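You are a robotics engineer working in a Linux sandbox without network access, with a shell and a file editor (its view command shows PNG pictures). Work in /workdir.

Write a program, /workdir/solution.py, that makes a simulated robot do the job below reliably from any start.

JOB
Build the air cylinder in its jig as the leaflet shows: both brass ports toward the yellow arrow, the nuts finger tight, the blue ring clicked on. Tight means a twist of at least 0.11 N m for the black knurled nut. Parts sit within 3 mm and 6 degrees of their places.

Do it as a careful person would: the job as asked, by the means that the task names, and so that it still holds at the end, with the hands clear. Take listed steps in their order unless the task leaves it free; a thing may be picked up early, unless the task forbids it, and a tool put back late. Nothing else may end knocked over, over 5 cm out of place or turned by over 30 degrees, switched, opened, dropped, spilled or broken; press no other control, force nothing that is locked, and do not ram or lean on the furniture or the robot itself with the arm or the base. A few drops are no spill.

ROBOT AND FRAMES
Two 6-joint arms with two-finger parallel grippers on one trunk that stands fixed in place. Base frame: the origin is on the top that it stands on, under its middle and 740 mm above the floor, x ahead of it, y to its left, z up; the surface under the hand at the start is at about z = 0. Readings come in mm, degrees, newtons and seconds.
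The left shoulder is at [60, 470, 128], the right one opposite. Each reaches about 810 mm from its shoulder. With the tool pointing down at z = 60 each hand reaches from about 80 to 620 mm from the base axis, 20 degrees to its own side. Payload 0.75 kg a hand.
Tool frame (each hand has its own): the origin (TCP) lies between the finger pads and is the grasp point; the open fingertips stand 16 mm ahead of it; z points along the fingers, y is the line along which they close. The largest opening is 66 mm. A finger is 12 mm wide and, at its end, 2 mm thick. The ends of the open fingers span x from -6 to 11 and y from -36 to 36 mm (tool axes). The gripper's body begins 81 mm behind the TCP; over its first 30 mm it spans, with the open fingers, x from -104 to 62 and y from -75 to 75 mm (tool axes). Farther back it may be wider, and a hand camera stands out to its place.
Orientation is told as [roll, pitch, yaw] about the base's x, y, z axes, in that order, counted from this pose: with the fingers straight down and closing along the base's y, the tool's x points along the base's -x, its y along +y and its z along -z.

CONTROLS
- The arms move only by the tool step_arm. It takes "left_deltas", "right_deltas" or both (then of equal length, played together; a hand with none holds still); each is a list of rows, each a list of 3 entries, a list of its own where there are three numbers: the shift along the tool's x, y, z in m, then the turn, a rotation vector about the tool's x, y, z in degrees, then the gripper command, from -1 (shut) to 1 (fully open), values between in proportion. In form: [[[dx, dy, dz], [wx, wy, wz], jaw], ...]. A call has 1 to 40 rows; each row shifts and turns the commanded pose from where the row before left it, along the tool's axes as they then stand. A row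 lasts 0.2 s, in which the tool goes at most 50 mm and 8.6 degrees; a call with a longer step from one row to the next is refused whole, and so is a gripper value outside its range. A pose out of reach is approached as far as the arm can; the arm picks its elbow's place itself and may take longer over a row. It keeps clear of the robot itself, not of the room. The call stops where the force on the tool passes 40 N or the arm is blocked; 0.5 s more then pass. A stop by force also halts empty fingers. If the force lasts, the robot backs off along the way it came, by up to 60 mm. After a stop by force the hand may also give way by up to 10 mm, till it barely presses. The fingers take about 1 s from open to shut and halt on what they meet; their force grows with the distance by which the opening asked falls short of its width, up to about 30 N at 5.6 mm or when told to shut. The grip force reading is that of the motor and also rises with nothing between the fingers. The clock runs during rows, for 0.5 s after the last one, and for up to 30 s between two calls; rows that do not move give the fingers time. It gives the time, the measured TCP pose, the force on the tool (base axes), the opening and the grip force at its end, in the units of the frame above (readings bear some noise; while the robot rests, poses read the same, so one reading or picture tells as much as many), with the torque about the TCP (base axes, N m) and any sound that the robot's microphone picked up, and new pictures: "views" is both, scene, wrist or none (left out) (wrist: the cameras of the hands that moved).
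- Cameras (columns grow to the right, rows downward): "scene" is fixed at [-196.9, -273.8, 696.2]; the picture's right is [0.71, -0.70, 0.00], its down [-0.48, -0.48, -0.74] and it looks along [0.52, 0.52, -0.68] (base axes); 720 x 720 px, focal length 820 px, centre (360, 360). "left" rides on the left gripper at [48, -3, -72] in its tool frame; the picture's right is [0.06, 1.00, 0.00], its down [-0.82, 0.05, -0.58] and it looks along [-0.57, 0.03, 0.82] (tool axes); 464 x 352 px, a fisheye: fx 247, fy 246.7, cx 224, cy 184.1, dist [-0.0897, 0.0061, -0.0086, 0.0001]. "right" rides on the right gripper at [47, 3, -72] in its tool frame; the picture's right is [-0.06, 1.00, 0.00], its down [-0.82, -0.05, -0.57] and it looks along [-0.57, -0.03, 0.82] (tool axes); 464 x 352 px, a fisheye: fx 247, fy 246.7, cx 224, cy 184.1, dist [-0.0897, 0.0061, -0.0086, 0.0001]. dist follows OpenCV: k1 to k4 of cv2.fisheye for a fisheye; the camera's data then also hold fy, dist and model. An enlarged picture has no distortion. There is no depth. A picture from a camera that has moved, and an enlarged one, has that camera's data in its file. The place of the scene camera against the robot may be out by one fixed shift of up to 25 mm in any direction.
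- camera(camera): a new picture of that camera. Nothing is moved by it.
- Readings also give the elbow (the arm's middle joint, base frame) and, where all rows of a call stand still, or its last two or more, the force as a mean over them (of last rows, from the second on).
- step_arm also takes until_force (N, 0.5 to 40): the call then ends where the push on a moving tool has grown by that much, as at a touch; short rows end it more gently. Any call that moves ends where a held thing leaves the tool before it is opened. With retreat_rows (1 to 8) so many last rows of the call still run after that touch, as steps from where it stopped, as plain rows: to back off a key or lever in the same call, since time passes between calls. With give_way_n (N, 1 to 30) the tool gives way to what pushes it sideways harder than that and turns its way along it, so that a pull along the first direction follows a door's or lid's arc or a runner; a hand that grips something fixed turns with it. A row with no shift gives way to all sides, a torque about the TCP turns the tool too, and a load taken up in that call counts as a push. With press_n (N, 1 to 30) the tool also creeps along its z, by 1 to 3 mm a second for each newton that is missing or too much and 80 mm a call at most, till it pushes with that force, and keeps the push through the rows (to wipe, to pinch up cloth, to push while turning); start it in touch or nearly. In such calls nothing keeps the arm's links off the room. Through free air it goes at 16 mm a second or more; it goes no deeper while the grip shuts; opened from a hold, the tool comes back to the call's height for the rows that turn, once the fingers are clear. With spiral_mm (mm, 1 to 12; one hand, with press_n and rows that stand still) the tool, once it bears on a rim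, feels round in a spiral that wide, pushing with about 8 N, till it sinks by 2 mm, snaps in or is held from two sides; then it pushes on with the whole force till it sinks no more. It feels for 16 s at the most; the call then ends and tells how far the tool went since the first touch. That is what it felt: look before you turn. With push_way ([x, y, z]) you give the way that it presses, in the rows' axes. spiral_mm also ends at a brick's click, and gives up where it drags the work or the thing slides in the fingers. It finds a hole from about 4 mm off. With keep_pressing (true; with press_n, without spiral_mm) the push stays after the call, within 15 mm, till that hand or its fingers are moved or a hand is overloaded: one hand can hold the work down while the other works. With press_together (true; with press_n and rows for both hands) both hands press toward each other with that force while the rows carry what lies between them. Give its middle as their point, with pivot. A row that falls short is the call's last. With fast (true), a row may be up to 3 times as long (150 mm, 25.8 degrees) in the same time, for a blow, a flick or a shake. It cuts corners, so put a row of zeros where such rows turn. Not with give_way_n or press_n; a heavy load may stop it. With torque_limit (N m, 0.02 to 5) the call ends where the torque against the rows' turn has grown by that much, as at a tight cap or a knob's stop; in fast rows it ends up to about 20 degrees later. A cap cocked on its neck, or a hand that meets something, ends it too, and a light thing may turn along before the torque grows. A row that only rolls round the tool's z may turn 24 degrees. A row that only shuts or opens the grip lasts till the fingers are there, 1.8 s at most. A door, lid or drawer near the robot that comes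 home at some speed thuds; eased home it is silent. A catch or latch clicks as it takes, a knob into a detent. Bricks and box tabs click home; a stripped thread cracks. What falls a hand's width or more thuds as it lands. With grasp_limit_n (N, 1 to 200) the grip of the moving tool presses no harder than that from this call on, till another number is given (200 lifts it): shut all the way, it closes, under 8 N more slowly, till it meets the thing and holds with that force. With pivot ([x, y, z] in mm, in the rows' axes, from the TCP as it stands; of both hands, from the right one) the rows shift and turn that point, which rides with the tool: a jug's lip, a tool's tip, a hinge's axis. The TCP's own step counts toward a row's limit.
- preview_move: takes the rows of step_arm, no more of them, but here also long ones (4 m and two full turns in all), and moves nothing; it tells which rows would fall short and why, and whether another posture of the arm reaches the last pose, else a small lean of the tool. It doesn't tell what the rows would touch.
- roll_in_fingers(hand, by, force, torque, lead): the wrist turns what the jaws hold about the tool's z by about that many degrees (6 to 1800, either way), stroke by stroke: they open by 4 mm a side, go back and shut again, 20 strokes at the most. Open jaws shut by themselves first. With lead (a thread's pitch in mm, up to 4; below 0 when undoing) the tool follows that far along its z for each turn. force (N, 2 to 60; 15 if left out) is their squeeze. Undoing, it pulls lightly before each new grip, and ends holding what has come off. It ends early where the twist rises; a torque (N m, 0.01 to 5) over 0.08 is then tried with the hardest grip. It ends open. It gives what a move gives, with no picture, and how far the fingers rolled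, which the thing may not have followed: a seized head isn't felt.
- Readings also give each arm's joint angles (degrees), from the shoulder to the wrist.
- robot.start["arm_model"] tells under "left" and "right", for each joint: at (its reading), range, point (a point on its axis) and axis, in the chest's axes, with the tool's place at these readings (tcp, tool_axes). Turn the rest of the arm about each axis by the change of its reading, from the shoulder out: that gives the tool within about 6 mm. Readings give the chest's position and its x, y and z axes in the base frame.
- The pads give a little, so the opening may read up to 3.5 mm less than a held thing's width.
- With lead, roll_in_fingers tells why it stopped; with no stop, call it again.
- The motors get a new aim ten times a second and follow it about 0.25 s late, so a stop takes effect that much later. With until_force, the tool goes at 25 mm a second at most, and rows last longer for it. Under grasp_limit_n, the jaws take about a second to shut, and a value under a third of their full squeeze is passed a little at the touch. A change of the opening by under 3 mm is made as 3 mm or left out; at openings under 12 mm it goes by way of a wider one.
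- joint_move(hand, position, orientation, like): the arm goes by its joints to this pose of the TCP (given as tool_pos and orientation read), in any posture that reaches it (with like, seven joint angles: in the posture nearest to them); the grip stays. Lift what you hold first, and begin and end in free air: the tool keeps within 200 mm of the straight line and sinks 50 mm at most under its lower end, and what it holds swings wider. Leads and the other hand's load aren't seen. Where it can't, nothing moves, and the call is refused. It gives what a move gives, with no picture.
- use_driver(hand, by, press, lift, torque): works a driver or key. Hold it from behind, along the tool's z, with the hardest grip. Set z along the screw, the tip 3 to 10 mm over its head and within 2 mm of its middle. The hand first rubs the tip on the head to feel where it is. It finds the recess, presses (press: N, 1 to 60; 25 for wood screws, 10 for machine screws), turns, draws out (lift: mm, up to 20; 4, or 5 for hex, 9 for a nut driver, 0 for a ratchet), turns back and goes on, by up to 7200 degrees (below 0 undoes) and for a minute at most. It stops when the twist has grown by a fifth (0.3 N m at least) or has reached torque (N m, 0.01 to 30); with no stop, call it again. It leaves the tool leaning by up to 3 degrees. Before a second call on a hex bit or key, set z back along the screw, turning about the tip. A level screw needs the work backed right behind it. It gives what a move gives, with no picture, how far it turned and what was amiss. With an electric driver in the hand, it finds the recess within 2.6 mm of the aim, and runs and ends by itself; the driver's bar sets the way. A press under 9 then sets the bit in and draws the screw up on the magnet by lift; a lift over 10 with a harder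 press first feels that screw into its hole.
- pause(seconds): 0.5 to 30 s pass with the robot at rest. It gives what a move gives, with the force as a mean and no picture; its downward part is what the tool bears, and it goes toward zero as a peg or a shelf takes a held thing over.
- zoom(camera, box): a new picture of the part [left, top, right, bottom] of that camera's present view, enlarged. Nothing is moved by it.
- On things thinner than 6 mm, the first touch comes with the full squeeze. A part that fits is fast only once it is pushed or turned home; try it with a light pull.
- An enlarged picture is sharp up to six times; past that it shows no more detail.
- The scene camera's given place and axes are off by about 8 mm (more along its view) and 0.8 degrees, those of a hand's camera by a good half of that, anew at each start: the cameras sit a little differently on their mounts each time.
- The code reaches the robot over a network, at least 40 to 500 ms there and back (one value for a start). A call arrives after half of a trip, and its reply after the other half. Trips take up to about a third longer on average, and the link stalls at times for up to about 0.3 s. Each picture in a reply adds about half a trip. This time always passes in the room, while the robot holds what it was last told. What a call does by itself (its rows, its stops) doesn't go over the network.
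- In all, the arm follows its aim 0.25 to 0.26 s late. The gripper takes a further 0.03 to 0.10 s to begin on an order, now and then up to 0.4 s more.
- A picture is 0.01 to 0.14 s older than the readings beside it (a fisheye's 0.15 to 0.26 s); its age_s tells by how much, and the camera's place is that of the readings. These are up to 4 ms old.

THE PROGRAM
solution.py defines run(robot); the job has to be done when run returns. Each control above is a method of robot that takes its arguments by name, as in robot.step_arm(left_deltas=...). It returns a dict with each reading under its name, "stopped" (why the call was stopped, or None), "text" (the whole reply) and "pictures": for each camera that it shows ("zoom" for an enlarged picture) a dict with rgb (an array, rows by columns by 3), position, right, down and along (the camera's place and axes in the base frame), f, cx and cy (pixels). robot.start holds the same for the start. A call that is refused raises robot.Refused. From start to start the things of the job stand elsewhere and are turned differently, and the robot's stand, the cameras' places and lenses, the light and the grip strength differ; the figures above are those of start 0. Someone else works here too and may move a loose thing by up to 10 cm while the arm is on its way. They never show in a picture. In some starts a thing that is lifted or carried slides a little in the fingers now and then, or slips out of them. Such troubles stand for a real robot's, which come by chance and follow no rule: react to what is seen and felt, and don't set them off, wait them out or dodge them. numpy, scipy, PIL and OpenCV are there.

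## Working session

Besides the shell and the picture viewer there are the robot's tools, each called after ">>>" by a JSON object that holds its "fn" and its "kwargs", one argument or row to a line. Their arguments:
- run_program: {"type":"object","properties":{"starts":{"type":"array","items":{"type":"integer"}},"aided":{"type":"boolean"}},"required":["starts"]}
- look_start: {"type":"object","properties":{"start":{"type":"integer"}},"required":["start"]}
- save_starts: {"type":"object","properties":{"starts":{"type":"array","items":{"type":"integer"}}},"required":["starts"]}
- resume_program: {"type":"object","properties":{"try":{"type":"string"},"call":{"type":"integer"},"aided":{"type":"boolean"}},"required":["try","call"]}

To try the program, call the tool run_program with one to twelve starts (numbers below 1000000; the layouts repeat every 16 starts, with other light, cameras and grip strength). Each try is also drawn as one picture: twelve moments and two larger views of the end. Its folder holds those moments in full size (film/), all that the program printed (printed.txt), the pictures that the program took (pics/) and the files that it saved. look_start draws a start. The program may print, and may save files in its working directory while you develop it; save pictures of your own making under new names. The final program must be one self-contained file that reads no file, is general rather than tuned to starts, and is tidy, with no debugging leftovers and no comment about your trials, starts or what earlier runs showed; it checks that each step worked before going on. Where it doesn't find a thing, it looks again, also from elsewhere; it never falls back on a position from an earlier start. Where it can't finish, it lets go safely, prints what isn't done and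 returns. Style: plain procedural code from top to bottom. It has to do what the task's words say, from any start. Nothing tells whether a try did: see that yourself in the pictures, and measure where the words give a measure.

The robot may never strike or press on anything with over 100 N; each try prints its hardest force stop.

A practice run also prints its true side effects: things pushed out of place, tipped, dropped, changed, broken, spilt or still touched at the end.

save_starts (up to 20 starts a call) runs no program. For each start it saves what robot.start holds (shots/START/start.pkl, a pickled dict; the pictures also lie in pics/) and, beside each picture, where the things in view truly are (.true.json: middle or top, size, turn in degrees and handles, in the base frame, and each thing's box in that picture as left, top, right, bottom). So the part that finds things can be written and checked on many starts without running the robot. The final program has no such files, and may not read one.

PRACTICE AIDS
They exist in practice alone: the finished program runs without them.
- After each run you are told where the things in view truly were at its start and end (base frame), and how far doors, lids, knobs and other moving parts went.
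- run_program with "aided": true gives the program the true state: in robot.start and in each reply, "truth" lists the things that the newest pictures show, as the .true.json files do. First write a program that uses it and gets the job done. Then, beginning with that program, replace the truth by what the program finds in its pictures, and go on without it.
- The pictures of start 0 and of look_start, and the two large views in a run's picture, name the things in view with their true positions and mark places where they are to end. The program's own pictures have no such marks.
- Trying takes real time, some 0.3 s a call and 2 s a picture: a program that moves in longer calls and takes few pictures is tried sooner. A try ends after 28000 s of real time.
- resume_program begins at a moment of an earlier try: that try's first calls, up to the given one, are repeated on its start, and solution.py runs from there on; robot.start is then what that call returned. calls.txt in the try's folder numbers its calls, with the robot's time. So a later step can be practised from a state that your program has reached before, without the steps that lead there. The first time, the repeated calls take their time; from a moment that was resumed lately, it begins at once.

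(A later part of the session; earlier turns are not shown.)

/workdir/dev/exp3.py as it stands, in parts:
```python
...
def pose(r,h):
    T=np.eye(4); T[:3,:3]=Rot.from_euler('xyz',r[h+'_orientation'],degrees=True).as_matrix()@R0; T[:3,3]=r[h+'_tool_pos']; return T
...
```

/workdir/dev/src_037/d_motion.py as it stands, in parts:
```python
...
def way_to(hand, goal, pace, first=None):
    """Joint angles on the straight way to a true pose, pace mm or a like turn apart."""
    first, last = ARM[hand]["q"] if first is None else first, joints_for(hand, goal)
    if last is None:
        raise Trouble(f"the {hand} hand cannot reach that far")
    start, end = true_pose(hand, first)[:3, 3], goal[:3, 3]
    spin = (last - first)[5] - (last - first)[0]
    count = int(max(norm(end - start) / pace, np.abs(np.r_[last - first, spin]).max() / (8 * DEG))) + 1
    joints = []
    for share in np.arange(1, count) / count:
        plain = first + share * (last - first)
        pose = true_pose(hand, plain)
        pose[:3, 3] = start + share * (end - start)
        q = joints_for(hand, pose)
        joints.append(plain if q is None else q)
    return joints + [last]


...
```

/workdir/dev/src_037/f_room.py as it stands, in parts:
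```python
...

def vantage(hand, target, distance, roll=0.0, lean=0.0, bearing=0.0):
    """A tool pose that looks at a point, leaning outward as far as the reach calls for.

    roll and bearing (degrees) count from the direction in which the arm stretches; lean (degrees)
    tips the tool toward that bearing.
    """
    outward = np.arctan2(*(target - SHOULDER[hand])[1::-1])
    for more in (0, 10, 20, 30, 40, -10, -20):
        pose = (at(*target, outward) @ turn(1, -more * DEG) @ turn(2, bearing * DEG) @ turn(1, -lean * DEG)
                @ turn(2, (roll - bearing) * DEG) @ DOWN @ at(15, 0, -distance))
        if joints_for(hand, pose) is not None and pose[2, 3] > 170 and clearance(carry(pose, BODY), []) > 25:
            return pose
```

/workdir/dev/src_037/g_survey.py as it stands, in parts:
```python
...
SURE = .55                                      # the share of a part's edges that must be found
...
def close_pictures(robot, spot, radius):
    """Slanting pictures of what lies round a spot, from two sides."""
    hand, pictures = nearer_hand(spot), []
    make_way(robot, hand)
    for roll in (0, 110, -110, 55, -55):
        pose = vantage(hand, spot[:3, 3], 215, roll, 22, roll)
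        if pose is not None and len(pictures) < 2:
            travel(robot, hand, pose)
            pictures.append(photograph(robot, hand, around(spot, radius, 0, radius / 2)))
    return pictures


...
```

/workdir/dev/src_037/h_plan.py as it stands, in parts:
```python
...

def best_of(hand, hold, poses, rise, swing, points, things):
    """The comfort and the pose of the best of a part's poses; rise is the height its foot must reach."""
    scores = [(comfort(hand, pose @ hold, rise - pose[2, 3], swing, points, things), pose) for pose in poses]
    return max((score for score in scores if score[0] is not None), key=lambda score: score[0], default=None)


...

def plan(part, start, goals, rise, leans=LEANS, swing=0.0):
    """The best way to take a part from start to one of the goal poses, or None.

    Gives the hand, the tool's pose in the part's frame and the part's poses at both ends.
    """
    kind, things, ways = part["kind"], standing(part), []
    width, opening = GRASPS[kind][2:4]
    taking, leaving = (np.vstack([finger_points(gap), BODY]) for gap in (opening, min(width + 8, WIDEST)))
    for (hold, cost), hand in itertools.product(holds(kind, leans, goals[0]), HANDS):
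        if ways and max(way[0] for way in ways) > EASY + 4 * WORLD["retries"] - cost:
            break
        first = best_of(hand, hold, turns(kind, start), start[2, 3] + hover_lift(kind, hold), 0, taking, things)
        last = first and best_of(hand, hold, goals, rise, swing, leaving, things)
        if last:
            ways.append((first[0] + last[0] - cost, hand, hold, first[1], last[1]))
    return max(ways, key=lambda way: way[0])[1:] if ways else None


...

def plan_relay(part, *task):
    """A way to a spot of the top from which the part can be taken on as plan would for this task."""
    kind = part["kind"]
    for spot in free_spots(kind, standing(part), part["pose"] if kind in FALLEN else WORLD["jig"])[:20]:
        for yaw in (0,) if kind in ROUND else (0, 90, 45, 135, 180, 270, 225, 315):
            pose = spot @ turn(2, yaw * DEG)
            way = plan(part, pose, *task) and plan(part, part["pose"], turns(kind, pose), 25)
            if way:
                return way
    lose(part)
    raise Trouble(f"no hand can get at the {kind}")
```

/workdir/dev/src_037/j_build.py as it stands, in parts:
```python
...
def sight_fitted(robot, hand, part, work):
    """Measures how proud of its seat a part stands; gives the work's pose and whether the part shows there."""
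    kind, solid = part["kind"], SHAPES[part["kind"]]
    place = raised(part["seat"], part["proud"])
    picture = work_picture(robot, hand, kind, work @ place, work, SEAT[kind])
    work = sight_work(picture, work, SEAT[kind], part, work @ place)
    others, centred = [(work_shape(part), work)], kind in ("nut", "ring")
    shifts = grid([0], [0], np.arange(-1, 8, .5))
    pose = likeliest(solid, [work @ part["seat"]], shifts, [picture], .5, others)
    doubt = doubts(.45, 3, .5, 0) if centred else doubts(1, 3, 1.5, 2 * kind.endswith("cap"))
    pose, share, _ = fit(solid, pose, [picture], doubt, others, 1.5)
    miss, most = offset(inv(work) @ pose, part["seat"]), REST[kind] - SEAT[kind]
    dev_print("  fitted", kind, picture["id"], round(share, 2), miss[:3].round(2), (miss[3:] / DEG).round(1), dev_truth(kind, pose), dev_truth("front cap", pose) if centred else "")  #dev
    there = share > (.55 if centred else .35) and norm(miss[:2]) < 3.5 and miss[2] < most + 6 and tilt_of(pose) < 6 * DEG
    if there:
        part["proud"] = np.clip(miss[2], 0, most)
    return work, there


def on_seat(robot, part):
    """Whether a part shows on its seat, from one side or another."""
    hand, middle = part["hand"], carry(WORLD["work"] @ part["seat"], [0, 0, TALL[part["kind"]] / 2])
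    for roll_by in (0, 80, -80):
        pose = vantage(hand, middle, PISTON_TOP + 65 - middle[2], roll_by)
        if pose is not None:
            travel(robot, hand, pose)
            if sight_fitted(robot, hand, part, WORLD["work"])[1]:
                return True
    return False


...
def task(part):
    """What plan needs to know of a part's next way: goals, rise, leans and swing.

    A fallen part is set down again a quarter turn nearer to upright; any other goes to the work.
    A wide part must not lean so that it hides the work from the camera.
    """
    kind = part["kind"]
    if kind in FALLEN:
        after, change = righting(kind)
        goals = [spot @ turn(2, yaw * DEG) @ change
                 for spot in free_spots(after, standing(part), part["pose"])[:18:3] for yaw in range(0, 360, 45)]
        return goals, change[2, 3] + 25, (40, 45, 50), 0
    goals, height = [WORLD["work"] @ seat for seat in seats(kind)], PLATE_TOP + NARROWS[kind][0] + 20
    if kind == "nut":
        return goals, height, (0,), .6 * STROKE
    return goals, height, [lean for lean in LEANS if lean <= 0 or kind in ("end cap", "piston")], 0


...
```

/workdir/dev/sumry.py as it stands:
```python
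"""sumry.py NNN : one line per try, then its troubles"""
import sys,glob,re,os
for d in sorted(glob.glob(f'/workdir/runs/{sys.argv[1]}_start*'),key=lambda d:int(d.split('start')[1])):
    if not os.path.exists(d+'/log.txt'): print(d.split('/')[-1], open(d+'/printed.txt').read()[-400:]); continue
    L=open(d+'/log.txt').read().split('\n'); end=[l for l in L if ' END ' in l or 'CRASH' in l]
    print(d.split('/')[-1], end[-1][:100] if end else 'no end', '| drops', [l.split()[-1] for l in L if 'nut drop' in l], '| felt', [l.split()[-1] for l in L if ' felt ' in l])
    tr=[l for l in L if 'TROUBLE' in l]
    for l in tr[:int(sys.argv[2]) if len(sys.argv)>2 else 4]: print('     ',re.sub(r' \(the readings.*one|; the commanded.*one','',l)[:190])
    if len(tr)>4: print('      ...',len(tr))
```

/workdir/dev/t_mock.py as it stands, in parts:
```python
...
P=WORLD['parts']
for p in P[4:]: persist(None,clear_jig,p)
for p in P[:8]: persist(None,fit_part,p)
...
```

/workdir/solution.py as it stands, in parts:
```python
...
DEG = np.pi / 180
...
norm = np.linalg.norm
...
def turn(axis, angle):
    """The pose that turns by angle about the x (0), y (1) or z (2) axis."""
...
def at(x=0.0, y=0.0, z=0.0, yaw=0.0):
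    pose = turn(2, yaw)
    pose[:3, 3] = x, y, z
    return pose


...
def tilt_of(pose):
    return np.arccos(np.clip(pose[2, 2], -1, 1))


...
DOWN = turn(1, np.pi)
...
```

```bash
cd /workdir && python3 - <<'E'
def sub(p,*pairs):
    s=open(p).read()
    for a,b in pairs:
        assert a in s,(p,a); s=s.replace(a,b)
    open(p,'w').write(s)
sub('src/d_motion.py',('    spin = (last - first)[5]','    swivel = (last - first)[5]'),('np.r_[last - first, spin]','np.r_[last - first, swivel]'))
sub('src/f_room.py',('def vantage(hand, target, distance, roll=0.0,','def vantage(hand, target, away, swivel=0.0,'),
    ('    roll and bearing (degrees) count','    swivel and bearing (degrees) count'),('A tool pose that looks at a point, leaning','A tool pose that looks at a point from so far away, leaning'),
    ('turn(2, (roll - bearing) * DEG) @ DOWN @ at(15, 0, -distance))','turn(2, (swivel - bearing) * DEG) @ DOWN @ at(15, 0, -away))'))
sub('src/g_survey.py',('for roll in (0, 110, -110, 55, -55):','for bearing in (0, 110, -110, 55, -55):'),('215, roll, 22, roll)','215, bearing, 22, bearing)'))
sub('src/h_plan.py',('def best_of(hand, hold, poses, rise, swing','def best_of(hand, hold, poses, height, swing'),
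    ("best of a part's poses; rise is the height its foot must reach.","best of a part's poses, from which its foot must rise to that height."),
    ('pose @ hold, rise - pose[2, 3]','pose @ hold, height - pose[2, 3]'),('def plan(part, start, goals, rise,','def plan(part, start, goals, height,'),
    ('best_of(hand, hold, goals, rise, swing','best_of(hand, hold, goals, height, swing'),
    ('to one of the goal poses, or None.','to one of the goal poses, coming from that height, or None.'),
    ('def plan_relay(part, *task):','def plan_relay(part, *onward):'),('plan(part, pose, *task) and','plan(part, pose, *onward) and'),
    ('can be taken on as plan would for this task.','can be taken on; onward is what plan needs for that.'))
sub('src/j_build.py',('goals, rise, leans and swing','goals, height, leans and swing'),('for roll_by in (0, 80, -80)','for swivel in (0, 80, -80)'),('middle[2], roll_by)','middle[2], swivel)'),
    ('''    there = share > (.55 if centred else .35) and norm(miss[:2]) < 3.5 and miss[2] < most + 6 and tilt_of(pose) < 6 * DEG
''','''    near = norm(miss[:2]) < 3.5 and miss[2] < most + 6 and tilt_of(pose) < 6 * DEG
    there = near and share > (SURE if centred else .35)
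'''))
E
python3 dev/build.py final && awk 'length>120' solution.py; export OMP_NUM_THREADS=1; timeout 300 python3 dev/t_mock.py 033_start24 2>&1 | tail -2 | cut -c1-500; python3 dev/build.py final; sed -n 1,25p solution.py; tail -62 solution.py
```

```text
2077 lines
done clear_jig4; done clear_jig5; done clear_jig6; done clear_jig7; done clear_jig8; done fit_part0; done fit_part1; done fit_part2; done fit_part3; done fit_part4; done fit_part5; done fit_part6; done fit_part7; done fasten4; done fasten5; done fasten6; done fasten7; done fasten8; [True, True, True, True, True, True, True, True, True] left
2077 lines
"""Builds the tie-rod air cylinder in its jig.

Lengths are in mm and angles in radians unless a name or a remark says otherwise. A pose is a
4 x 4 matrix. A part's frame has its origin in the middle of its foot and its port toward -x.
"""
import itertools

import cv2
import numpy as np
from scipy.spatial import ConvexHull
from scipy.spatial.transform import Rotation

DEG = np.pi / 180
HANDS = ("left", "right")
CORNERS = ((1, 1), (-1, 1), (-1, -1), (1, -1))
inv = np.linalg.inv
norm = np.linalg.norm


class Trouble(Exception):
    """A step did not work out."""


# ---------------------------------------------------------------- poses

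    if part["state"] == "lost" and "seat" in part and apart(part["pose"], WORLD["work"]) < 45 and on_seat(robot, part):
        part.update(state="fitted", pose=WORLD["work"] @ raised(part["seat"], part["proud"]))
    stand_up(robot, part)
    if part["state"] == "loose":
        work = put_on(robot, part)
    elif part["kind"] == "nut":
        work = come_over(robot, part, GRASPS["nut"][3])
    if part["kind"] == "nut":
        run_down(robot, part, work)
    part["done"] = part["kind"] not in ("nut", "ring")


def fasten(robot, part):
    """Tightens a nut or clicks the ring on."""
    if part["state"] != "fitted":
        fit_part(robot, part)
    if part["kind"] == "nut":
        tighten(robot, part)
    else:
        click_on(robot, part)


def persist(robot, step, *part):
    """Does a step, and begins it anew after each mishap."""
    for attempt in range(8):
        WORLD["retries"] = attempt
        try:
            if attempt:
                recover(robot)
            step(robot, *part)
            return
        except Trouble as trouble:
            print(f"Mishap: {trouble}.")
    raise Trouble("the same step has failed again and again")


def run(robot):
    wake(robot)
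    stack = [{"kind": kind} for kind in ("end cap", "barrel", "piston", "front cap")]
    nuts, ring = [{"kind": "nut"} for _ in RODS], {"kind": "ring"}
    WORLD["parts"] = stack + nuts + [ring]
    for part in WORLD["parts"]:
        part.update(state="lost", pose=None, done=False)
    try:
        persist(robot, survey)
        for part in nuts + [ring]:
            persist(robot, clear_jig, part)
        for part in stack + nuts:
            persist(robot, fit_part, part)
        crosswise = sorted(nuts, key=lambda nut: nut["seat"][0, 3] * nut["seat"][1, 3] > 0)
        for part in crosswise + [ring]:
            persist(robot, fasten, part)
    except Trouble as trouble:
        print(f"Giving up: {trouble}.")
    try:
        recover(robot)
        for hand in HANDS:
            park(robot, hand)
    except Trouble as trouble:
        print(f"The hands are not parked: {trouble}.")
    undone = [part["kind"] for part in WORLD["parts"] if not part["done"]]
    print("Not done: " + ", ".join(undone) + "." if undone else "The cylinder is built.")
```

```bash
cd /workdir && python3 - <<'E'
def sub(p,*pairs):
    s=open(p).read()
    for a,b in pairs:
        assert a in s,(p,a); s=s.replace(a,b)
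    open(p,'w').write(s)
sub('src/l_run.py',('''        except Trouble as trouble:
            print(f"Mishap''','''        except (Trouble, robot.Refused) as trouble:
            print(f"Mishap'''),('''    except Trouble as trouble:
        print(f"The hands''','''    except (Trouble, robot.Refused) as trouble:
        print(f"The hands'''))
E
sed -i 's/persist(None,/persist(R,/g; s/^P=WORLD/class R: Refused=KeyboardInterrupt\nP=WORLD/' dev/t_mock.py; export OMP_NUM_THREADS=1; timeout 300 python3 dev/t_mock.py 033_start24 2>&1 | tail -1 | cut -c300-500; python3 dev/build.py dev dev/x_guard.py
```

```text
e, True, True, True, True, True, True] left
2187 lines
```

>>> {"fn": "run_program", "kwargs": {
  "starts": [52,53,54,55,56,57,58,59,60,61,62,63],
  "aided": true
}}

```text
start 52: the program ran to its end; ended at 2169 s after 766 calls; force stops 0; side effects: none; picture: runs/039_start52/film.png
truly, at the start (base frame, mm): tie-rod end cap middle [239.0, 139.0, 60.0], turned -2.0 degrees; cylinder barrel middle [101.0, 36.0, 32.0], turned 33.0 degrees; piston middle [92.0, 228.0, 62.0], turned -56.0 degrees; front cap middle [314.0, -144.0, 16.0], turned 33.0 degrees; black knurled nut middle [338.0, 288.0, 8.0], turned -171.0 degrees; black knurled nut middle [374.0, 287.0, 8.0], turned -6.0 degrees; black knurled nut middle [356.0, 231.0, 8.0], turned -52.0 degrees; black knurled nut middle [321.0, 328.0, 8.0], turned 63.0 degrees; blue wiper ring middle [148.0, -84.0, 5.0], turned -143.0 degrees; leaflet middle [537.0, -525.0, 133.0], turned -90.0 degrees; bushed flex ring middle [318.0, -395.0, 7.0], turned -65.0 degrees; studded hub middle [207.0, -383.0, 25.0], turned -76.0 degrees; brass knurled nut middle [268.0, -285.0, 14.0], turned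 90.0 degrees; brass knurled nut middle [228.0, -285.0, 14.0], turned 90.0 degrees; nut block middle [228.0, -285.0, 5.0], turned -90.0 degrees; brass knurled nut middle [188.0, -285.0, 14.0], turned 90.0 degrees
truly, at the end (base frame, mm): tie-rod end cap middle [202.0, 35.0, 70.0], turned -92.0 degrees; cylinder barrel middle [203.0, 36.0, 66.0], turned -43.0 degrees; piston middle [203.0, 36.0, 101.0], turned -54.0 degrees; front cap middle [202.0, 36.0, 109.0], turned -92.0 degrees; black knurled nut middle [226.0, 56.0, 130.0], turned 60.0 degrees; black knurled nut middle [180.0, 14.0, 130.0], turned -3.0 degrees; black knurled nut middle [224.0, 12.0, 130.0], turned -86.0 degrees; black knurled nut middle [182.0, 58.0, 130.0], turned 37.0 degrees; blue wiper ring middle [203.0, 36.0, 130.0], turned -144.0 degrees; studded hub middle [207.0, -383.0, 25.0], turned -76.0 degrees; bushed flex ring middle [318.0, -395.0, 7.0], turned -65.0 degrees; brass knurled nut middle [268.0, -285.0, 14.0], turned 90.0 degrees; brass knurled nut middle [228.0, -285.0, 14.0], turned 90.0 degrees; brass knurled nut middle [188.0, -285.0, 14.0], turned 90.0 degrees; nut block middle [228.0, -285.0, 5.0], turned -90.0 degrees; nut block middle [203.0, 280.0, 5.0], turned -90.0 degrees
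The cylinder is built.

start 53: the program ran to its end; ended at 1875 s after 796 calls; force stops 0; side effects: none; picture: runs/039_start53/film.png
truly, at the start (base frame, mm): tie-rod end cap middle [305.0, 418.0, 60.0], turned -106.0 degrees; cylinder barrel middle [426.0, 3.0, 32.0], turned 33.0 degrees; piston middle [245.0, -69.0, 62.0], turned 10.0 degrees; front cap middle [347.0, -116.0, 16.0], turned -36.0 degrees; black knurled nut middle [319.0, 112.0, 8.0], turned 29.0 degrees; black knurled nut middle [445.0, 216.0, 8.0], turned 88.0 degrees; black knurled nut middle [133.0, 258.0, 8.0], turned -80.0 degrees; black knurled nut middle [362.0, 64.0, 8.0], turned 95.0 degrees; blue wiper ring middle [391.0, -199.0, 5.0], turned -93.0 degrees; leaflet middle [594.0, -19.0, 133.0], turned -96.0 degrees; nut block middle [253.0, 280.0, 5.0], turned -90.0 degrees; brass knurled nut middle [318.0, -285.0, 14.0], turned 90.0 degrees; brass knurled nut middle [278.0, -285.0, 14.0], turned 90.0 degrees; nut block middle [278.0, -285.0, 5.0], turned -90.0 degrees; brass knurled nut middle [238.0, -285.0, 14.0], turned 90.0 degrees; studded hub middle [257.0, -383.0, 25.0], turned -76.0 degrees
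truly, at the end (base frame, mm): tie-rod end cap middle [251.0, 35.0, 70.0], turned -92.0 degrees; cylinder barrel middle [253.0, 35.0, 66.0], turned -11.0 degrees; piston middle [253.0, 36.0, 101.0], turned 39.0 degrees; front cap middle [252.0, 36.0, 109.0], turned -92.0 degrees; black knurled nut middle [276.0, 57.0, 130.0], turned 149.0 degrees; black knurled nut middle [274.0, 13.0, 130.0], turned 66.0 degrees; black knurled nut middle [230.0, 14.0, 130.0], turned -164.0 degrees; black knurled nut middle [232.0, 58.0, 130.0], turned 71.0 degrees; blue wiper ring middle [253.0, 36.0, 130.0], turned -51.0 degrees; studded hub middle [257.0, -383.0, 25.0], turned -76.0 degrees; brass knurled nut middle [238.0, -285.0, 14.0], turned 90.0 degrees; brass knurled nut middle [278.0, -285.0, 14.0], turned 90.0 degrees; brass knurled nut middle [318.0, -285.0, 14.0], turned 90.0 degrees; bushed flex ring middle [368.0, -395.0, 7.0], turned -65.0 degrees; nut block middle [278.0, -285.0, 5.0], turned -90.0 degrees; nut block middle [253.0, 280.0, 5.0], turned -90.0 degrees
The cylinder is built.

start 54: the program ran to its end; ended at 2070 s after 756 calls; force stops 0; side effects: none; picture: runs/039_start54/film.png
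truly, at the start (base frame, mm): tie-rod end cap middle [382.0, 37.0, 60.0], turned 50.0 degrees; cylinder barrel middle [364.0, -134.0, 32.0], turned -162.0 degrees; piston middle [256.0, 133.0, 62.0], turned 178.0 degrees; front cap middle [108.0, 74.0, 16.0], turned 164.0 degrees; black knurled nut middle [104.0, 227.0, 8.0], turned -69.0 degrees; black knurled nut middle [143.0, 356.0, 8.0], turned 26.0 degrees; black knurled nut middle [366.0, 267.0, 8.0], turned 69.0 degrees; black knurled nut middle [546.0, 233.0, 8.0], turned -11.0 degrees; blue wiper ring middle [127.0, -45.0, 5.0], turned 10.0 degrees; leaflet middle [546.0, -34.0, 133.0], turned -87.0 degrees; nut block middle [253.0, 280.0, 5.0], turned -90.0 degrees; brass knurled nut middle [278.0, -285.0, 14.0], turned 90.0 degrees; brass knurled nut middle [318.0, -285.0, 14.0], turned 90.0 degrees; brass knurled nut middle [238.0, -285.0, 14.0], turned 90.0 degrees; nut block middle [278.0, -285.0, 5.0], turned -90.0 degrees; studded hub middle [257.0, -383.0, 25.0], turned -76.0 degrees
truly, at the end (base frame, mm): tie-rod end cap middle [251.0, 35.0, 70.0], turned -92.0 degrees; cylinder barrel middle [253.0, 35.0, 66.0], turned -122.0 degrees; piston middle [253.0, 35.0, 101.0], turned -180.0 degrees; front cap middle [251.0, 35.0, 109.0], turned -92.0 degrees; black knurled nut middle [232.0, 58.0, 130.0], turned -66.0 degrees; black knurled nut middle [274.0, 12.0, 130.0], turned 94.0 degrees; black knurled nut middle [276.0, 56.0, 130.0], turned -92.0 degrees; black knurled nut middle [230.0, 14.0, 130.0], turned 172.0 degrees; blue wiper ring middle [253.0, 35.0, 130.0], turned -9.0 degrees; studded hub middle [257.0, -383.0, 25.0], turned -76.0 degrees; brass knurled nut middle [278.0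, -285.0, 14.0], turned 90.0 degrees; brass knurled nut middle [238.0, -285.0, 14.0], turned 90.0 degrees; brass knurled nut middle [318.0, -285.0, 14.0], turned 90.0 degrees; bushed flex ring middle [368.0, -395.0, 7.0], turned -65.0 degrees; nut block middle [278.0, -285.0, 5.0], turned -90.0 degrees; nut block middle [253.0, 280.0, 5.0], turned -90.0 degrees
The cylinder is built.

start 55: the program ran to its end; ended at 2025 s after 747 calls; force stops 0; side effects: none; picture: runs/039_start55/film.png
truly, at the start (base frame, mm): tie-rod end cap middle [375.0, -86.0, 60.0], turned 74.0 degrees; cylinder barrel middle [396.0, 26.0, 32.0], turned 87.0 degrees; piston middle [255.0, 423.0, 62.0], turned 103.0 degrees; front cap middle [269.0, -126.0, 16.0], turned -148.0 degrees; black knurled nut middle [108.0, 30.0, 8.0], turned -127.0 degrees; black knurled nut middle [92.0, 192.0, 8.0], turned -178.0 degrees; black knurled nut middle [237.0, 104.0, 8.0], turned -35.0 degrees; black knurled nut middle [347.0, 288.0, 8.0], turned 36.0 degrees; blue wiper ring middle [491.0, 64.0, 5.0], turned -58.0 degrees; nut block middle [253.0, 280.0, 5.0], turned -90.0 degrees; leaflet middle [632.0, -20.0, 133.0], turned -89.0 degrees; brass knurled nut middle [318.0, -285.0, 14.0], turned 90.0 degrees; brass knurled nut middle [278.0, -285.0, 14.0], turned 90.0 degrees; nut block middle [278.0, -285.0, 5.0], turned -90.0 degrees; brass knurled nut middle [238.0, -285.0, 14.0], turned 90.0 degrees; studded hub middle [257.0, -383.0, 25.0], turned -76.0 degrees
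truly, at the end (base frame, mm): tie-rod end cap middle [251.0, 35.0, 70.0], turned -91.0 degrees; cylinder barrel middle [253.0, 35.0, 66.0], turned 55.0 degrees; piston middle [253.0, 36.0, 101.0], turned 23.0 degrees; front cap middle [252.0, 35.0, 109.0], turned -92.0 degrees; black knurled nut middle [230.0, 14.0, 130.0], turned -172.0 degrees; black knurled nut middle [274.0, 13.0, 130.0], turned -171.0 degrees; black knurled nut middle [232.0, 58.0, 130.0], turned -7.0 degrees; black knurled nut middle [275.0, 57.0, 130.0], turned -97.0 degrees; blue wiper ring middle [253.0, 35.0, 130.0], turned 7.0 degrees; studded hub middle [257.0, -383.0, 25.0], turned -76.0 degrees; brass knurled nut middle [278.0, -285.0, 14.0], turned 90.0 degrees; brass knurled nut middle [238.0, -285.0, 14.0], turned 90.0 degrees; brass knurled nut middle [318.0, -285.0, 14.0], turned 90.0 degrees; bushed flex ring middle [368.0, -395.0, 7.0], turned -65.0 degrees; nut block middle [278.0, -285.0, 5.0], turned -90.0 degrees; nut block middle [253.0, 280.0, 5.0], turned -90.0 degrees
The cylinder is built.

start 56: the program ran to its end; ended at 1874 s after 732 calls; force stops 0; side effects: none; picture: runs/039_start56/film.png
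truly, at the start (base frame, mm): tie-rod end cap middle [223.0, 182.0, 60.0], turned -42.0 degrees; cylinder barrel middle [394.0, 17.0, 32.0], turned 160.0 degrees; piston middle [492.0, 306.0, 62.0], turned -76.0 degrees; front cap middle [302.0, -106.0, 16.0], turned 64.0 degrees; black knurled nut middle [254.0, 443.0, 8.0], turned -31.0 degrees; black knurled nut middle [140.0, 1.0, 8.0], turned -159.0 degrees; black knurled nut middle [143.0, 320.0, 8.0], turned 11.0 degrees; black knurled nut middle [355.0, 348.0, 8.0], turned -70.0 degrees; blue wiper ring middle [173.0, -121.0, 5.0], turned 55.0 degrees; leaflet middle [588.0, -60.0, 133.0], turned -99.0 degrees; nut block middle [253.0, 280.0, 5.0], turned -90.0 degrees; brass knurled nut middle [278.0, -285.0, 14.0], turned 90.0 degrees; brass knurled nut middle [318.0, -285.0, 14.0], turned 90.0 degrees; brass knurled nut middle [238.0, -285.0, 14.0], turned 90.0 degrees; nut block middle [278.0, -285.0, 5.0], turned -90.0 degrees; studded hub middle [257.0, -383.0, 25.0], turned -76.0 degrees
truly, at the end (base frame, mm): tie-rod end cap middle [252.0, 35.0, 70.0], turned -92.0 degrees; cylinder barrel middle [253.0, 35.0, 66.0], turned 130.0 degrees; piston middle [253.0, 35.0, 101.0], turned -145.0 degrees; front cap middle [252.0, 36.0, 109.0], turned -92.0 degrees; black knurled nut middle [276.0, 56.0, 130.0], turned -176.0 degrees; black knurled nut middle [232.0, 58.0, 130.0], turned -83.0 degrees; black knurled nut middle [274.0, 12.0, 130.0], turned -13.0 degrees; black knurled nut middle [230.0, 14.0, 130.0], turned 162.0 degrees; blue wiper ring middle [253.0, 36.0, 130.0], turned 68.0 degrees; studded hub middle [257.0, -383.0, 25.0], turned -76.0 degrees; brass knurled nut middle [278.0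, -285.0, 14.0], turned 90.0 degrees; brass knurled nut middle [238.0, -285.0, 14.0], turned 90.0 degrees; bushed flex ring middle [368.0, -395.0, 7.0], turned -65.0 degrees; brass knurled nut middle [318.0, -285.0, 14.0], turned 90.0 degrees; nut block middle [278.0, -285.0, 5.0], turned -90.0 degrees; nut block middle [253.0, 280.0, 5.0], turned -90.0 degrees
Mishap: the front cap is not where it was.
The cylinder is built.

start 57: the program ran to its end; ended at 1921 s after 774 calls; force stops 0; side effects: none; picture: runs/039_start57/film.png
truly, at the start (base frame, mm): tie-rod end cap middle [343.0, 59.0, 60.0], turned -5.0 degrees; cylinder barrel middle [415.0, -19.0, 32.0], turned 106.0 degrees; piston middle [347.0, 227.0, 62.0], turned -24.0 degrees; front cap middle [224.0, -91.0, 16.0], turned 104.0 degrees; black knurled nut middle [248.0, 140.0, 8.0], turned 124.0 degrees; black knurled nut middle [349.0, 343.0, 8.0], turned 41.0 degrees; black knurled nut middle [205.0, 206.0, 8.0], turned -65.0 degrees; black knurled nut middle [289.0, 354.0, 8.0], turned 18.0 degrees; blue wiper ring middle [184.0, 9.0, 5.0], turned 31.0 degrees; nut block middle [253.0, 280.0, 5.0], turned -90.0 degrees; leaflet middle [601.0, -37.0, 133.0], turned -97.0 degrees; brass knurled nut middle [278.0, -285.0, 14.0], turned 90.0 degrees; brass knurled nut middle [318.0, -285.0, 14.0], turned 90.0 degrees; brass knurled nut middle [238.0, -285.0, 14.0], turned 90.0 degrees; nut block middle [278.0, -285.0, 5.0], turned -90.0 degrees; studded hub middle [257.0, -383.0, 25.0], turned -76.0 degrees
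truly, at the end (base frame, mm): tie-rod end cap middle [251.0, 35.0, 70.0], turned -92.0 degrees; cylinder barrel middle [253.0, 35.0, 66.0], turned 152.0 degrees; piston middle [253.0, 35.0, 101.0], turned -65.0 degrees; front cap middle [252.0, 35.0, 109.0], turned -92.0 degrees; black knurled nut middle [232.0, 58.0, 130.0], turned 5.0 degrees; black knurled nut middle [276.0, 56.0, 130.0], turned -88.0 degrees; black knurled nut middle [274.0, 12.0, 130.0], turned -75.0 degrees; black knurled nut middle [230.0, 14.0, 130.0], turned -82.0 degrees; blue wiper ring middle [253.0, 35.0, 130.0], turned -15.0 degrees; studded hub middle [257.0, -383.0, 25.0], turned -76.0 degrees; brass knurled nut middle [278.0, -285.0, 14.0], turned 90.0 degrees; brass knurled nut middle [238.0, -285.0, 14.0], turned 90.0 degrees; brass knurled nut middle [318.0, -285.0, 14.0], turned 90.0 degrees; bushed flex ring middle [368.0, -395.0, 7.0], turned -65.0 degrees; nut block middle [278.0, -285.0, 5.0], turned -90.0 degrees; nut block middle [253.0, 280.0, 5.0], turned -90.0 degrees
The cylinder is built.

start 58: the program ran to its end; ended at 1872 s after 779 calls; force stops 0; side effects: none; picture: runs/039_start58/film.png
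truly, at the start (base frame, mm): tie-rod end cap middle [71.0, 99.0, 60.0], turned 75.0 degrees; cylinder barrel middle [349.0, 134.0, 32.0], turned 7.0 degrees; piston middle [117.0, 178.0, 62.0], turned 15.0 degrees; front cap middle [196.0, -192.0, 16.0], turned 106.0 degrees; black knurled nut middle [103.0, 237.0, 8.0], turned 105.0 degrees; black knurled nut middle [313.0, 258.0, 8.0], turned 50.0 degrees; black knurled nut middle [267.0, 369.0, 8.0], turned -144.0 degrees; black knurled nut middle [317.0, -46.0, 8.0], turned -28.0 degrees; blue wiper ring middle [288.0, 30.0, 5.0], turned 178.0 degrees; leaflet middle [534.0, 158.0, 133.0], turned -81.0 degrees; brass knurled nut middle [268.0, -285.0, 14.0], turned 90.0 degrees; nut block middle [203.0, 280.0, 5.0], turned -90.0 degrees; brass knurled nut middle [228.0, -285.0, 14.0], turned 90.0 degrees; nut block middle [228.0, -285.0, 5.0], turned -90.0 degrees; brass knurled nut middle [188.0, -285.0, 14.0], turned 90.0 degrees; studded hub middle [207.0, -383.0, 25.0], turned -76.0 degrees
truly, at the end (base frame, mm): tie-rod end cap middle [201.0, 35.0, 70.0], turned -92.0 degrees; cylinder barrel middle [203.0, 35.0, 66.0], turned -41.0 degrees; piston middle [203.0, 35.0, 101.0], turned -1.0 degrees; front cap middle [202.0, 35.0, 109.0], turned -92.0 degrees; black knurled nut middle [224.0, 12.0, 130.0], turned 95.0 degrees; black knurled nut middle [226.0, 56.0, 130.0], turned -77.0 degrees; black knurled nut middle [182.0, 58.0, 130.0], turned -167.0 degrees; black knurled nut middle [180.0, 14.0, 130.0], turned -58.0 degrees; blue wiper ring middle [203.0, 35.0, 130.0], turned 131.0 degrees; studded hub middle [207.0, -383.0, 25.0], turned -76.0 degrees; bushed flex ring middle [318.0, -395.0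, 7.0], turned -65.0 degrees; brass knurled nut middle [268.0, -285.0, 14.0], turned 90.0 degrees; brass knurled nut middle [228.0, -285.0, 14.0], turned 90.0 degrees; nut block middle [228.0, -285.0, 5.0], turned -90.0 degrees; brass knurled nut middle [188.0, -285.0, 14.0], turned 90.0 degrees; nut block middle [203.0, 280.0, 5.0], turned -90.0 degrees
The cylinder is built.

start 59: the program ran to its end; ended at 2024 s after 681 calls; force stops 0; side effects: none; picture: runs/039_start59/film.png
truly, at the start (base frame, mm): tie-rod end cap middle [390.0, -46.0, 60.0], turned -67.0 degrees; cylinder barrel middle [293.0, -156.0, 32.0], turned -13.0 degrees; piston middle [223.0, 388.0, 62.0], turned -66.0 degrees; front cap middle [176.0, -132.0, 16.0], turned 76.0 degrees; black knurled nut middle [261.0, 159.0, 8.0], turned 28.0 degrees; black knurled nut middle [155.0, 42.0, 8.0], turned -130.0 degrees; black knurled nut middle [142.0, 106.0, 8.0], turned -159.0 degrees; black knurled nut middle [361.0, 134.0, 8.0], turned 113.0 degrees; blue wiper ring middle [396.0, 89.0, 5.0], turned 130.0 degrees; bushed flex ring middle [368.0, -395.0, 7.0], turned -65.0 degrees; leaflet middle [587.0, -525.0, 133.0], turned -90.0 degrees; studded hub middle [257.0, -383.0, 25.0], turned -76.0 degrees; brass knurled nut middle [318.0, -285.0, 14.0], turned 90.0 degrees; brass knurled nut middle [278.0, -285.0, 14.0], turned 90.0 degrees; nut block middle [278.0, -285.0, 5.0], turned -90.0 degrees; brass knurled nut middle [238.0, -285.0, 14.0], turned 90.0 degrees
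truly, at the end (base frame, mm): tie-rod end cap middle [251.0, 35.0, 70.0], turned -92.0 degrees; cylinder barrel middle [253.0, 35.0, 66.0], turned 16.0 degrees; piston middle [253.0, 35.0, 101.0], turned -81.0 degrees; front cap middle [251.0, 35.0, 109.0], turned -92.0 degrees; black knurled nut middle [232.0, 58.0, 130.0], turned 9.0 degrees; black knurled nut middle [230.0, 14.0, 130.0], turned 113.0 degrees; black knurled nut middle [274.0, 12.0, 130.0], turned -151.0 degrees; black knurled nut middle [276.0, 56.0, 130.0], turned -4.0 degrees; blue wiper ring middle [253.0, 35.0, 130.0], turned 83.0 degrees; studded hub middle [257.0, -383.0, 25.0], turned -76.0 degrees; brass knurled nut middle [238.0, -285.0, 14.0], turned 90.0 degrees; brass knurled nut middle [278.0, -285.0, 14.0], turned 90.0 degrees; brass knurled nut middle [318.0, -285.0, 14.0], turned 90.0 degrees; nut block middle [278.0, -285.0, 5.0], turned -90.0 degrees; bushed flex ring middle [368.0, -395.0, 7.0], turned -65.0 degrees; nut block middle [253.0, 280.0, 5.0], turned -90.0 degrees
Mishap: the nut is not where it was.
The cylinder is built.

start 60: the program ran to its end; ended at 2024 s after 799 calls; force stops 0; side effects: none; picture: runs/039_start60/film.png
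truly, at the start (base frame, mm): tie-rod end cap middle [291.0, 154.0, 60.0], turned 58.0 degrees; cylinder barrel middle [368.0, -19.0, 32.0], turned 115.0 degrees; piston middle [85.0, 77.0, 62.0], turned 102.0 degrees; front cap middle [427.0, 88.0, 16.0], turned 72.0 degrees; black knurled nut middle [346.0, 45.0, 8.0], turned -144.0 degrees; black knurled nut middle [305.0, -66.0, 8.0], turned 44.0 degrees; black knurled nut middle [181.0, 266.0, 8.0], turned -38.0 degrees; black knurled nut middle [185.0, 205.0, 8.0], turned 11.0 degrees; blue wiper ring middle [192.0, -166.0, 5.0], turned 44.0 degrees; nut block middle [253.0, 280.0, 5.0], turned -90.0 degrees; brass knurled nut middle [278.0, -285.0, 14.0], turned 90.0 degrees; brass knurled nut middle [318.0, -285.0, 14.0], turned 90.0 degrees; brass knurled nut middle [238.0, -285.0, 14.0], turned 90.0 degrees; nut block middle [278.0, -285.0, 5.0], turned -90.0 degrees; leaflet middle [602.0, 56.0, 133.0], turned -84.0 degrees; studded hub middle [257.0, -383.0, 25.0], turned -76.0 degrees
truly, at the end (base frame, mm): tie-rod end cap middle [251.0, 35.0, 70.0], turned -92.0 degrees; cylinder barrel middle [253.0, 36.0, 66.0], turned 83.0 degrees; piston middle [253.0, 36.0, 101.0], turned 100.0 degrees; front cap middle [252.0, 36.0, 109.0], turned -92.0 degrees; black knurled nut middle [232.0, 58.0, 130.0], turned 116.0 degrees; black knurled nut middle [230.0, 14.0, 130.0], turned -79.0 degrees; black knurled nut middle [274.0, 12.0, 130.0], turned -97.0 degrees; black knurled nut middle [276.0, 56.0, 130.0], turned -81.0 degrees; blue wiper ring middle [253.0, 36.0, 130.0], turned 57.0 degrees; studded hub middle [257.0, -383.0, 25.0], turned -76.0 degrees; brass knurled nut middle [278.0, -285.0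, 14.0], turned 90.0 degrees; brass knurled nut middle [238.0, -285.0, 14.0], turned 90.0 degrees; brass knurled nut middle [318.0, -285.0, 14.0], turned 90.0 degrees; bushed flex ring middle [368.0, -395.0, 7.0], turned -65.0 degrees; nut block middle [278.0, -285.0, 5.0], turned -90.0 degrees; nut block middle [253.0, 280.0, 5.0], turned -90.0 degrees
The cylinder is built.

start 61: the program ran to its end; ended at 2019 s after 809 calls; force stops 0; side effects: none; picture: runs/039_start61/film.png
truly, at the start (base frame, mm): tie-rod end cap middle [353.0, -28.0, 60.0], turned -180.0 degrees; cylinder barrel middle [272.0, -213.0, 32.0], turned 99.0 degrees; piston middle [84.0, 233.0, 62.0], turned 48.0 degrees; front cap middle [80.0, -83.0, 16.0], turned -78.0 degrees; black knurled nut middle [266.0, 147.0, 8.0], turned -57.0 degrees; black knurled nut middle [281.0, -97.0, 8.0], turned 167.0 degrees; black knurled nut middle [142.0, 232.0, 8.0], turned 42.0 degrees; black knurled nut middle [286.0, 191.0, 8.0], turned 175.0 degrees; blue wiper ring middle [339.0, 129.0, 5.0], turned 86.0 degrees; leaflet middle [532.0, -19.0, 133.0], turned -88.0 degrees; nut block middle [253.0, 280.0, 5.0], turned -90.0 degrees; brass knurled nut middle [278.0, -285.0, 14.0], turned 90.0 degrees; brass knurled nut middle [318.0, -285.0, 14.0], turned 90.0 degrees; brass knurled nut middle [238.0, -285.0, 14.0], turned 90.0 degrees; nut block middle [278.0, -285.0, 5.0], turned -90.0 degrees; studded hub middle [257.0, -383.0, 25.0], turned -76.0 degrees
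truly, at the end (base frame, mm): tie-rod end cap middle [251.0, 35.0, 70.0], turned -91.0 degrees; cylinder barrel middle [253.0, 35.0, 66.0], turned 142.0 degrees; piston middle [253.0, 35.0, 101.0], turned 49.0 degrees; front cap middle [251.0, 35.0, 109.0], turned -92.0 degrees; black knurled nut middle [275.0, 57.0, 130.0], turned 105.0 degrees; black knurled nut middle [230.0, 14.0, 130.0], turned 126.0 degrees; black knurled nut middle [232.0, 58.0, 130.0], turned 36.0 degrees; black knurled nut middle [274.0, 13.0, 130.0], turned -178.0 degrees; blue wiper ring middle [253.0, 35.0, 130.0], turned 41.0 degrees; studded hub middle [257.0, -383.0, 25.0], turned -76.0 degrees; brass knurled nut middle [278.0, -285.0, 14.0], turned 90.0 degrees; brass knurled nut middle [238.0, -285.0, 14.0], turned 90.0 degrees; brass knurled nut middle [318.0, -285.0, 14.0], turned 90.0 degrees; bushed flex ring middle [368.0, -395.0, 7.0], turned -65.0 degrees; nut block middle [278.0, -285.0, 5.0], turned -90.0 degrees; nut block middle [253.0, 280.0, 5.0], turned -90.0 degrees
The cylinder is built.

start 62: the program ran to its end; ended at 2015 s after 828 calls; force stops 0; side effects: none; picture: runs/039_start62/film.png
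truly, at the start (base frame, mm): tie-rod end cap middle [186.0, 172.0, 60.0], turned -178.0 degrees; cylinder barrel middle [288.0, 35.0, 32.0], turned 0.0 degrees; piston middle [365.0, 90.0, 62.0], turned 128.0 degrees; front cap middle [304.0, -104.0, 16.0], turned -154.0 degrees; black knurled nut middle [137.0, 114.0, 8.0], turned 158.0 degrees; black knurled nut middle [281.0, 358.0, 8.0], turned 120.0 degrees; black knurled nut middle [106.0, 238.0, 8.0], turned 167.0 degrees; black knurled nut middle [258.0, 211.0, 8.0], turned -78.0 degrees; blue wiper ring middle [193.0, -68.0, 5.0], turned -28.0 degrees; leaflet middle [537.0, -525.0, 133.0], turned -90.0 degrees; bushed flex ring middle [318.0, -395.0, 7.0], turned -65.0 degrees; studded hub middle [207.0, -383.0, 25.0], turned -76.0 degrees; brass knurled nut middle [268.0, -285.0, 14.0], turned 90.0 degrees; brass knurled nut middle [228.0, -285.0, 14.0], turned 90.0 degrees; nut block middle [228.0, -285.0, 5.0], turned -90.0 degrees; nut block middle [203.0, 280.0, 5.0], turned -90.0 degrees
truly, at the end (base frame, mm): tie-rod end cap middle [201.0, 35.0, 70.0], turned -92.0 degrees; cylinder barrel middle [203.0, 35.0, 66.0], turned 60.0 degrees; piston middle [203.0, 35.0, 101.0], turned 83.0 degrees; front cap middle [201.0, 35.0, 109.0], turned -92.0 degrees; black knurled nut middle [224.0, 12.0, 130.0], turned -170.0 degrees; black knurled nut middle [226.0, 56.0, 130.0], turned -4.0 degrees; black knurled nut middle [182.0, 58.0, 130.0], turned 80.0 degrees; black knurled nut middle [180.0, 14.0, 130.0], turned 169.0 degrees; blue wiper ring middle [202.0, 35.0, 130.0], turned -45.0 degrees; studded hub middle [207.0, -383.0, 25.0], turned -76.0 degrees; bushed flex ring middle [318.0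, -395.0, 7.0], turned -65.0 degrees; brass knurled nut middle [268.0, -285.0, 14.0], turned 90.0 degrees; brass knurled nut middle [228.0, -285.0, 14.0], turned 90.0 degrees; brass knurled nut middle [188.0, -285.0, 14.0], turned 90.0 degrees; nut block middle [228.0, -285.0, 5.0], turned -90.0 degrees; nut block middle [203.0, 280.0, 5.0], turned -90.0 degrees
Mishap: the nut is not where it was.
The cylinder is built.

start 63: the program ran to its end; ended at 1994 s after 884 calls; force stops 0; side effects: none; picture: runs/039_start63/film.png
truly, at the start (base frame, mm): tie-rod end cap middle [115.0, 281.0, 60.0], turned 92.0 degrees; cylinder barrel middle [168.0, -235.0, 32.0], turned 64.0 degrees; piston middle [333.0, 30.0, 62.0], turned 166.0 degrees; front cap middle [195.0, -133.0, 16.0], turned 60.0 degrees; black knurled nut middle [407.0, 361.0, 8.0], turned -65.0 degrees; black knurled nut middle [363.0, 131.0, 8.0], turned 55.0 degrees; black knurled nut middle [222.0, 193.0, 8.0], turned 75.0 degrees; black knurled nut middle [195.0, 423.0, 8.0], turned 103.0 degrees; blue wiper ring middle [193.0, 116.0, 5.0], turned 58.0 degrees; bushed flex ring middle [368.0, -395.0, 7.0], turned -65.0 degrees; leaflet middle [587.0, -525.0, 133.0], turned -90.0 degrees; studded hub middle [257.0, -383.0, 25.0], turned -76.0 degrees; brass knurled nut middle [318.0, -285.0, 14.0], turned 90.0 degrees; brass knurled nut middle [278.0, -285.0, 14.0], turned 90.0 degrees; nut block middle [253.0, 280.0, 5.0], turned -90.0 degrees; nut block middle [278.0, -285.0, 5.0], turned -90.0 degrees
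truly, at the end (base frame, mm): tie-rod end cap middle [252.0, 35.0, 70.0], turned -92.0 degrees; cylinder barrel middle [253.0, 35.0, 66.0], turned 94.0 degrees; piston middle [254.0, 36.0, 101.0], turned 180.0 degrees; front cap middle [252.0, 35.0, 109.0], turned -92.0 degrees; black knurled nut middle [276.0, 56.0, 130.0], turned 155.0 degrees; black knurled nut middle [232.0, 58.0, 130.0], turned 62.0 degrees; black knurled nut middle [274.0, 12.0, 130.0], turned 49.0 degrees; black knurled nut middle [230.0, 14.0, 130.0], turned -99.0 degrees; blue wiper ring middle [254.0, 35.0, 130.0], turned -4.0 degrees; studded hub middle [257.0, -383.0, 25.0], turned -76.0 degrees; brass knurled nut middle [238.0, -285.0, 14.0], turned 90.0 degrees; brass knurled nut middle [278.0, -285.0, 14.0], turned 90.0 degrees; brass knurled nut middle [318.0, -285.0, 14.0], turned 90.0 degrees; bushed flex ring middle [368.0, -395.0, 7.0], turned -65.0 degrees; nut block middle [278.0, -285.0, 5.0], turned -90.0 degrees; nut block middle [253.0, 280.0, 5.0], turned -90.0 degrees
The cylinder is built.
```

```bash
cd /workdir && rm -rf dev/src_039 && cp -r src dev/src_039 && python3 dev/sumry.py 039 | cut -c1-200; for s in 52 53 54 55 56 57 58 59 60 61 62 63; do echo $s $(grep -E "  twist|  ring " runs/039_start$s/log.txt | awk '{ if ($2=="ring") printf "R(%s,%s) ", $3, $4; else printf "%s ", substr($3,2)}') "| min work" $(grep "   work " runs/039_start$s/log.txt | awk '{m=($4>$5)?$4:$5; print m}' | sort -n | head -2 | xargs) "| in hand" $(grep "   in hand " runs/039_start$s/log.txt | sed 's/end cap/e/;s/front cap/f/' | awk '{m=($6>$7)?$6:$7; print m":"$4}' | sort -n | head -2 | xargs); done
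```

```text
039_start52 [2167] END [] cpu 179 | drops ['1.89', '1.72', '2.16', '1.82'] | felt []
039_start53 [1875] END [] cpu 169 | drops ['1.96', '2.45', '1.81', '1.81'] | felt []
039_start54 [2069] END [] cpu 183 | drops ['1.84', '2.08', '2.0', '0.28', '2.19'] | felt []
039_start55 [2024] END [] cpu 184 | drops ['2.19', '1.86', '2.08', '1.89'] | felt []
039_start56 [1874] END [] cpu 206 | drops ['2.06', '1.89', '1.7', '1.97'] | felt []
      [374] TROUBLE pick front cap | the front cap is not where it was | call 157
039_start57 [1921] END [] cpu 183 | drops ['1.84', '1.6', '1.98', '2.11'] | felt []
039_start58 [1872] END [] cpu 180 | drops ['1.97', '2.16', '2.16', '1.69'] | felt []
039_start59 [2023] END [] cpu 182 | drops ['1.93', '1.93', '1.76', '1.9'] | felt []
      [506] TROUBLE pick nut | the nut is not where it was | call 177
039_start60 [2024] END [] cpu 177 | drops ['-0.69', '0.51', '1.77', '2.25', '2.27', '2.25'] | felt []
039_start61 [2019] END [] cpu 181 | drops ['1.92', '1.95', '1.81', '1.88'] | felt []
039_start62 [2014] END [] cpu 192 | drops ['1.97', '2.16', '1.87', '1.85'] | felt []
      [462] TROUBLE pick nut | the nut is not where it was | call 187
039_start63 [1994] END [] cpu 207 | drops ['1.73', '1.77', '2.23', '1.51'] | felt []
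52 .124 .137 .134 .131 .134 .124 .16 .157 .153 .16 .15 .163 .119 .159 .159 .149 .119 .166 .145 .139 .115 .129 .135 .149 R(0.96,0.24) | min work 0.62 0.62 | in hand 0.68:nut 0.68:nut
53 .143 .146 .143 .166 .126 .141 .104 .144 .147 .131 .114 .114 .139 .159 .125 .149 .112 .129 .137 .141 .164 .157 .164 .157 R(0.96,-0.16) | min work 0.65 0.66 | in hand 0.68:nut 0.68:nut
54 .189 .162 .139 .169 .143 .14 .14 .15 .153 .147 .179 .152 .182 .155 .186 .193 .179 R(1.02,-0.37) | min work 0.63 0.64 | in hand 0.66:nut 0.68:nut
55 .197 .214 .184 .174 .224 .201 .183 .219 .213 .201 .187 .207 R(1.04,0.11) | min work 0.61 0.63 | in hand 0.68:nut 0.73:nut
56 .159 .152 .159 .172 .159 .209 .173 .186 .2 .183 .197 .152 .182 .159 .172 R(1.0,-0.09) | min work 0.63 0.63 | in hand 0.69:nut 0.7:nut
57 .161 .145 .145 .148 .155 .145 .164 .121 .157 .151 .141 .167 .181 .178 .165 .161 .132 .145 .165 .169 R(1.2,0.2) | min work 0.67 0.68 | in hand 0.61:nut 0.64:nut
58 .136 .133 .156 .149 .156 .143 .135 .128 .131 .115 .125 .131 .125 .145 .139 .122 .129 .149 .162 .135 .155 .139 .139 .169 R(1.14,-0.31) | min work 0.69 0.7 | in hand 0.67:nut 0.74:nut
59 .193 .176 .189 .187 .164 .177 .187 .166 .153 .169 .179 .201 .187 .187 R(1.02,0.35) | min work 0.65 0.66 | in hand 0.64:piston 0.65:nut
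60 .155 .129 .139 .125 .122 .129 .143 .116 .126 .153 .129 .123 .136 .123 .119 .116 .106 .149 .116 .175 .182 .159 .169 R(1.22,0.07) | min work 0.66 0.68 | in hand 0.58:nut 0.66:nut
61 .121 .147 .124 .124 .124 .137 .124 .131 .121 .131 .121 .114 .125 .108 .131 .118 .135 .158 .155 .174 .147 .171 .184 R(1.1,0.03) | min work 0.61 0.61 | in hand 0.65:barrel 0.67:barrel
62 .123 .14 .133 .133 .133 .14 .103 .146 .116 .123 .126 .109 .093 .123 .116 .134 .127 .127 .121 .141 .124 .177 .164 .167 .151 R(1.11,0.27) | min work 0.63 0.63 | in hand 0.58:nut 0.65:nut
63 .105 .125 .102 .135 .102 .122 .119 .132 .122 .155 .125 .139 .149 .109 .122 .095 .119 .117 .113 .133 .157 .143 .133 .147 .257 .221 .144 R(1.21,0.08) | min work 0.63 0.64 | in hand 0.68:nut 0.69:nut
```

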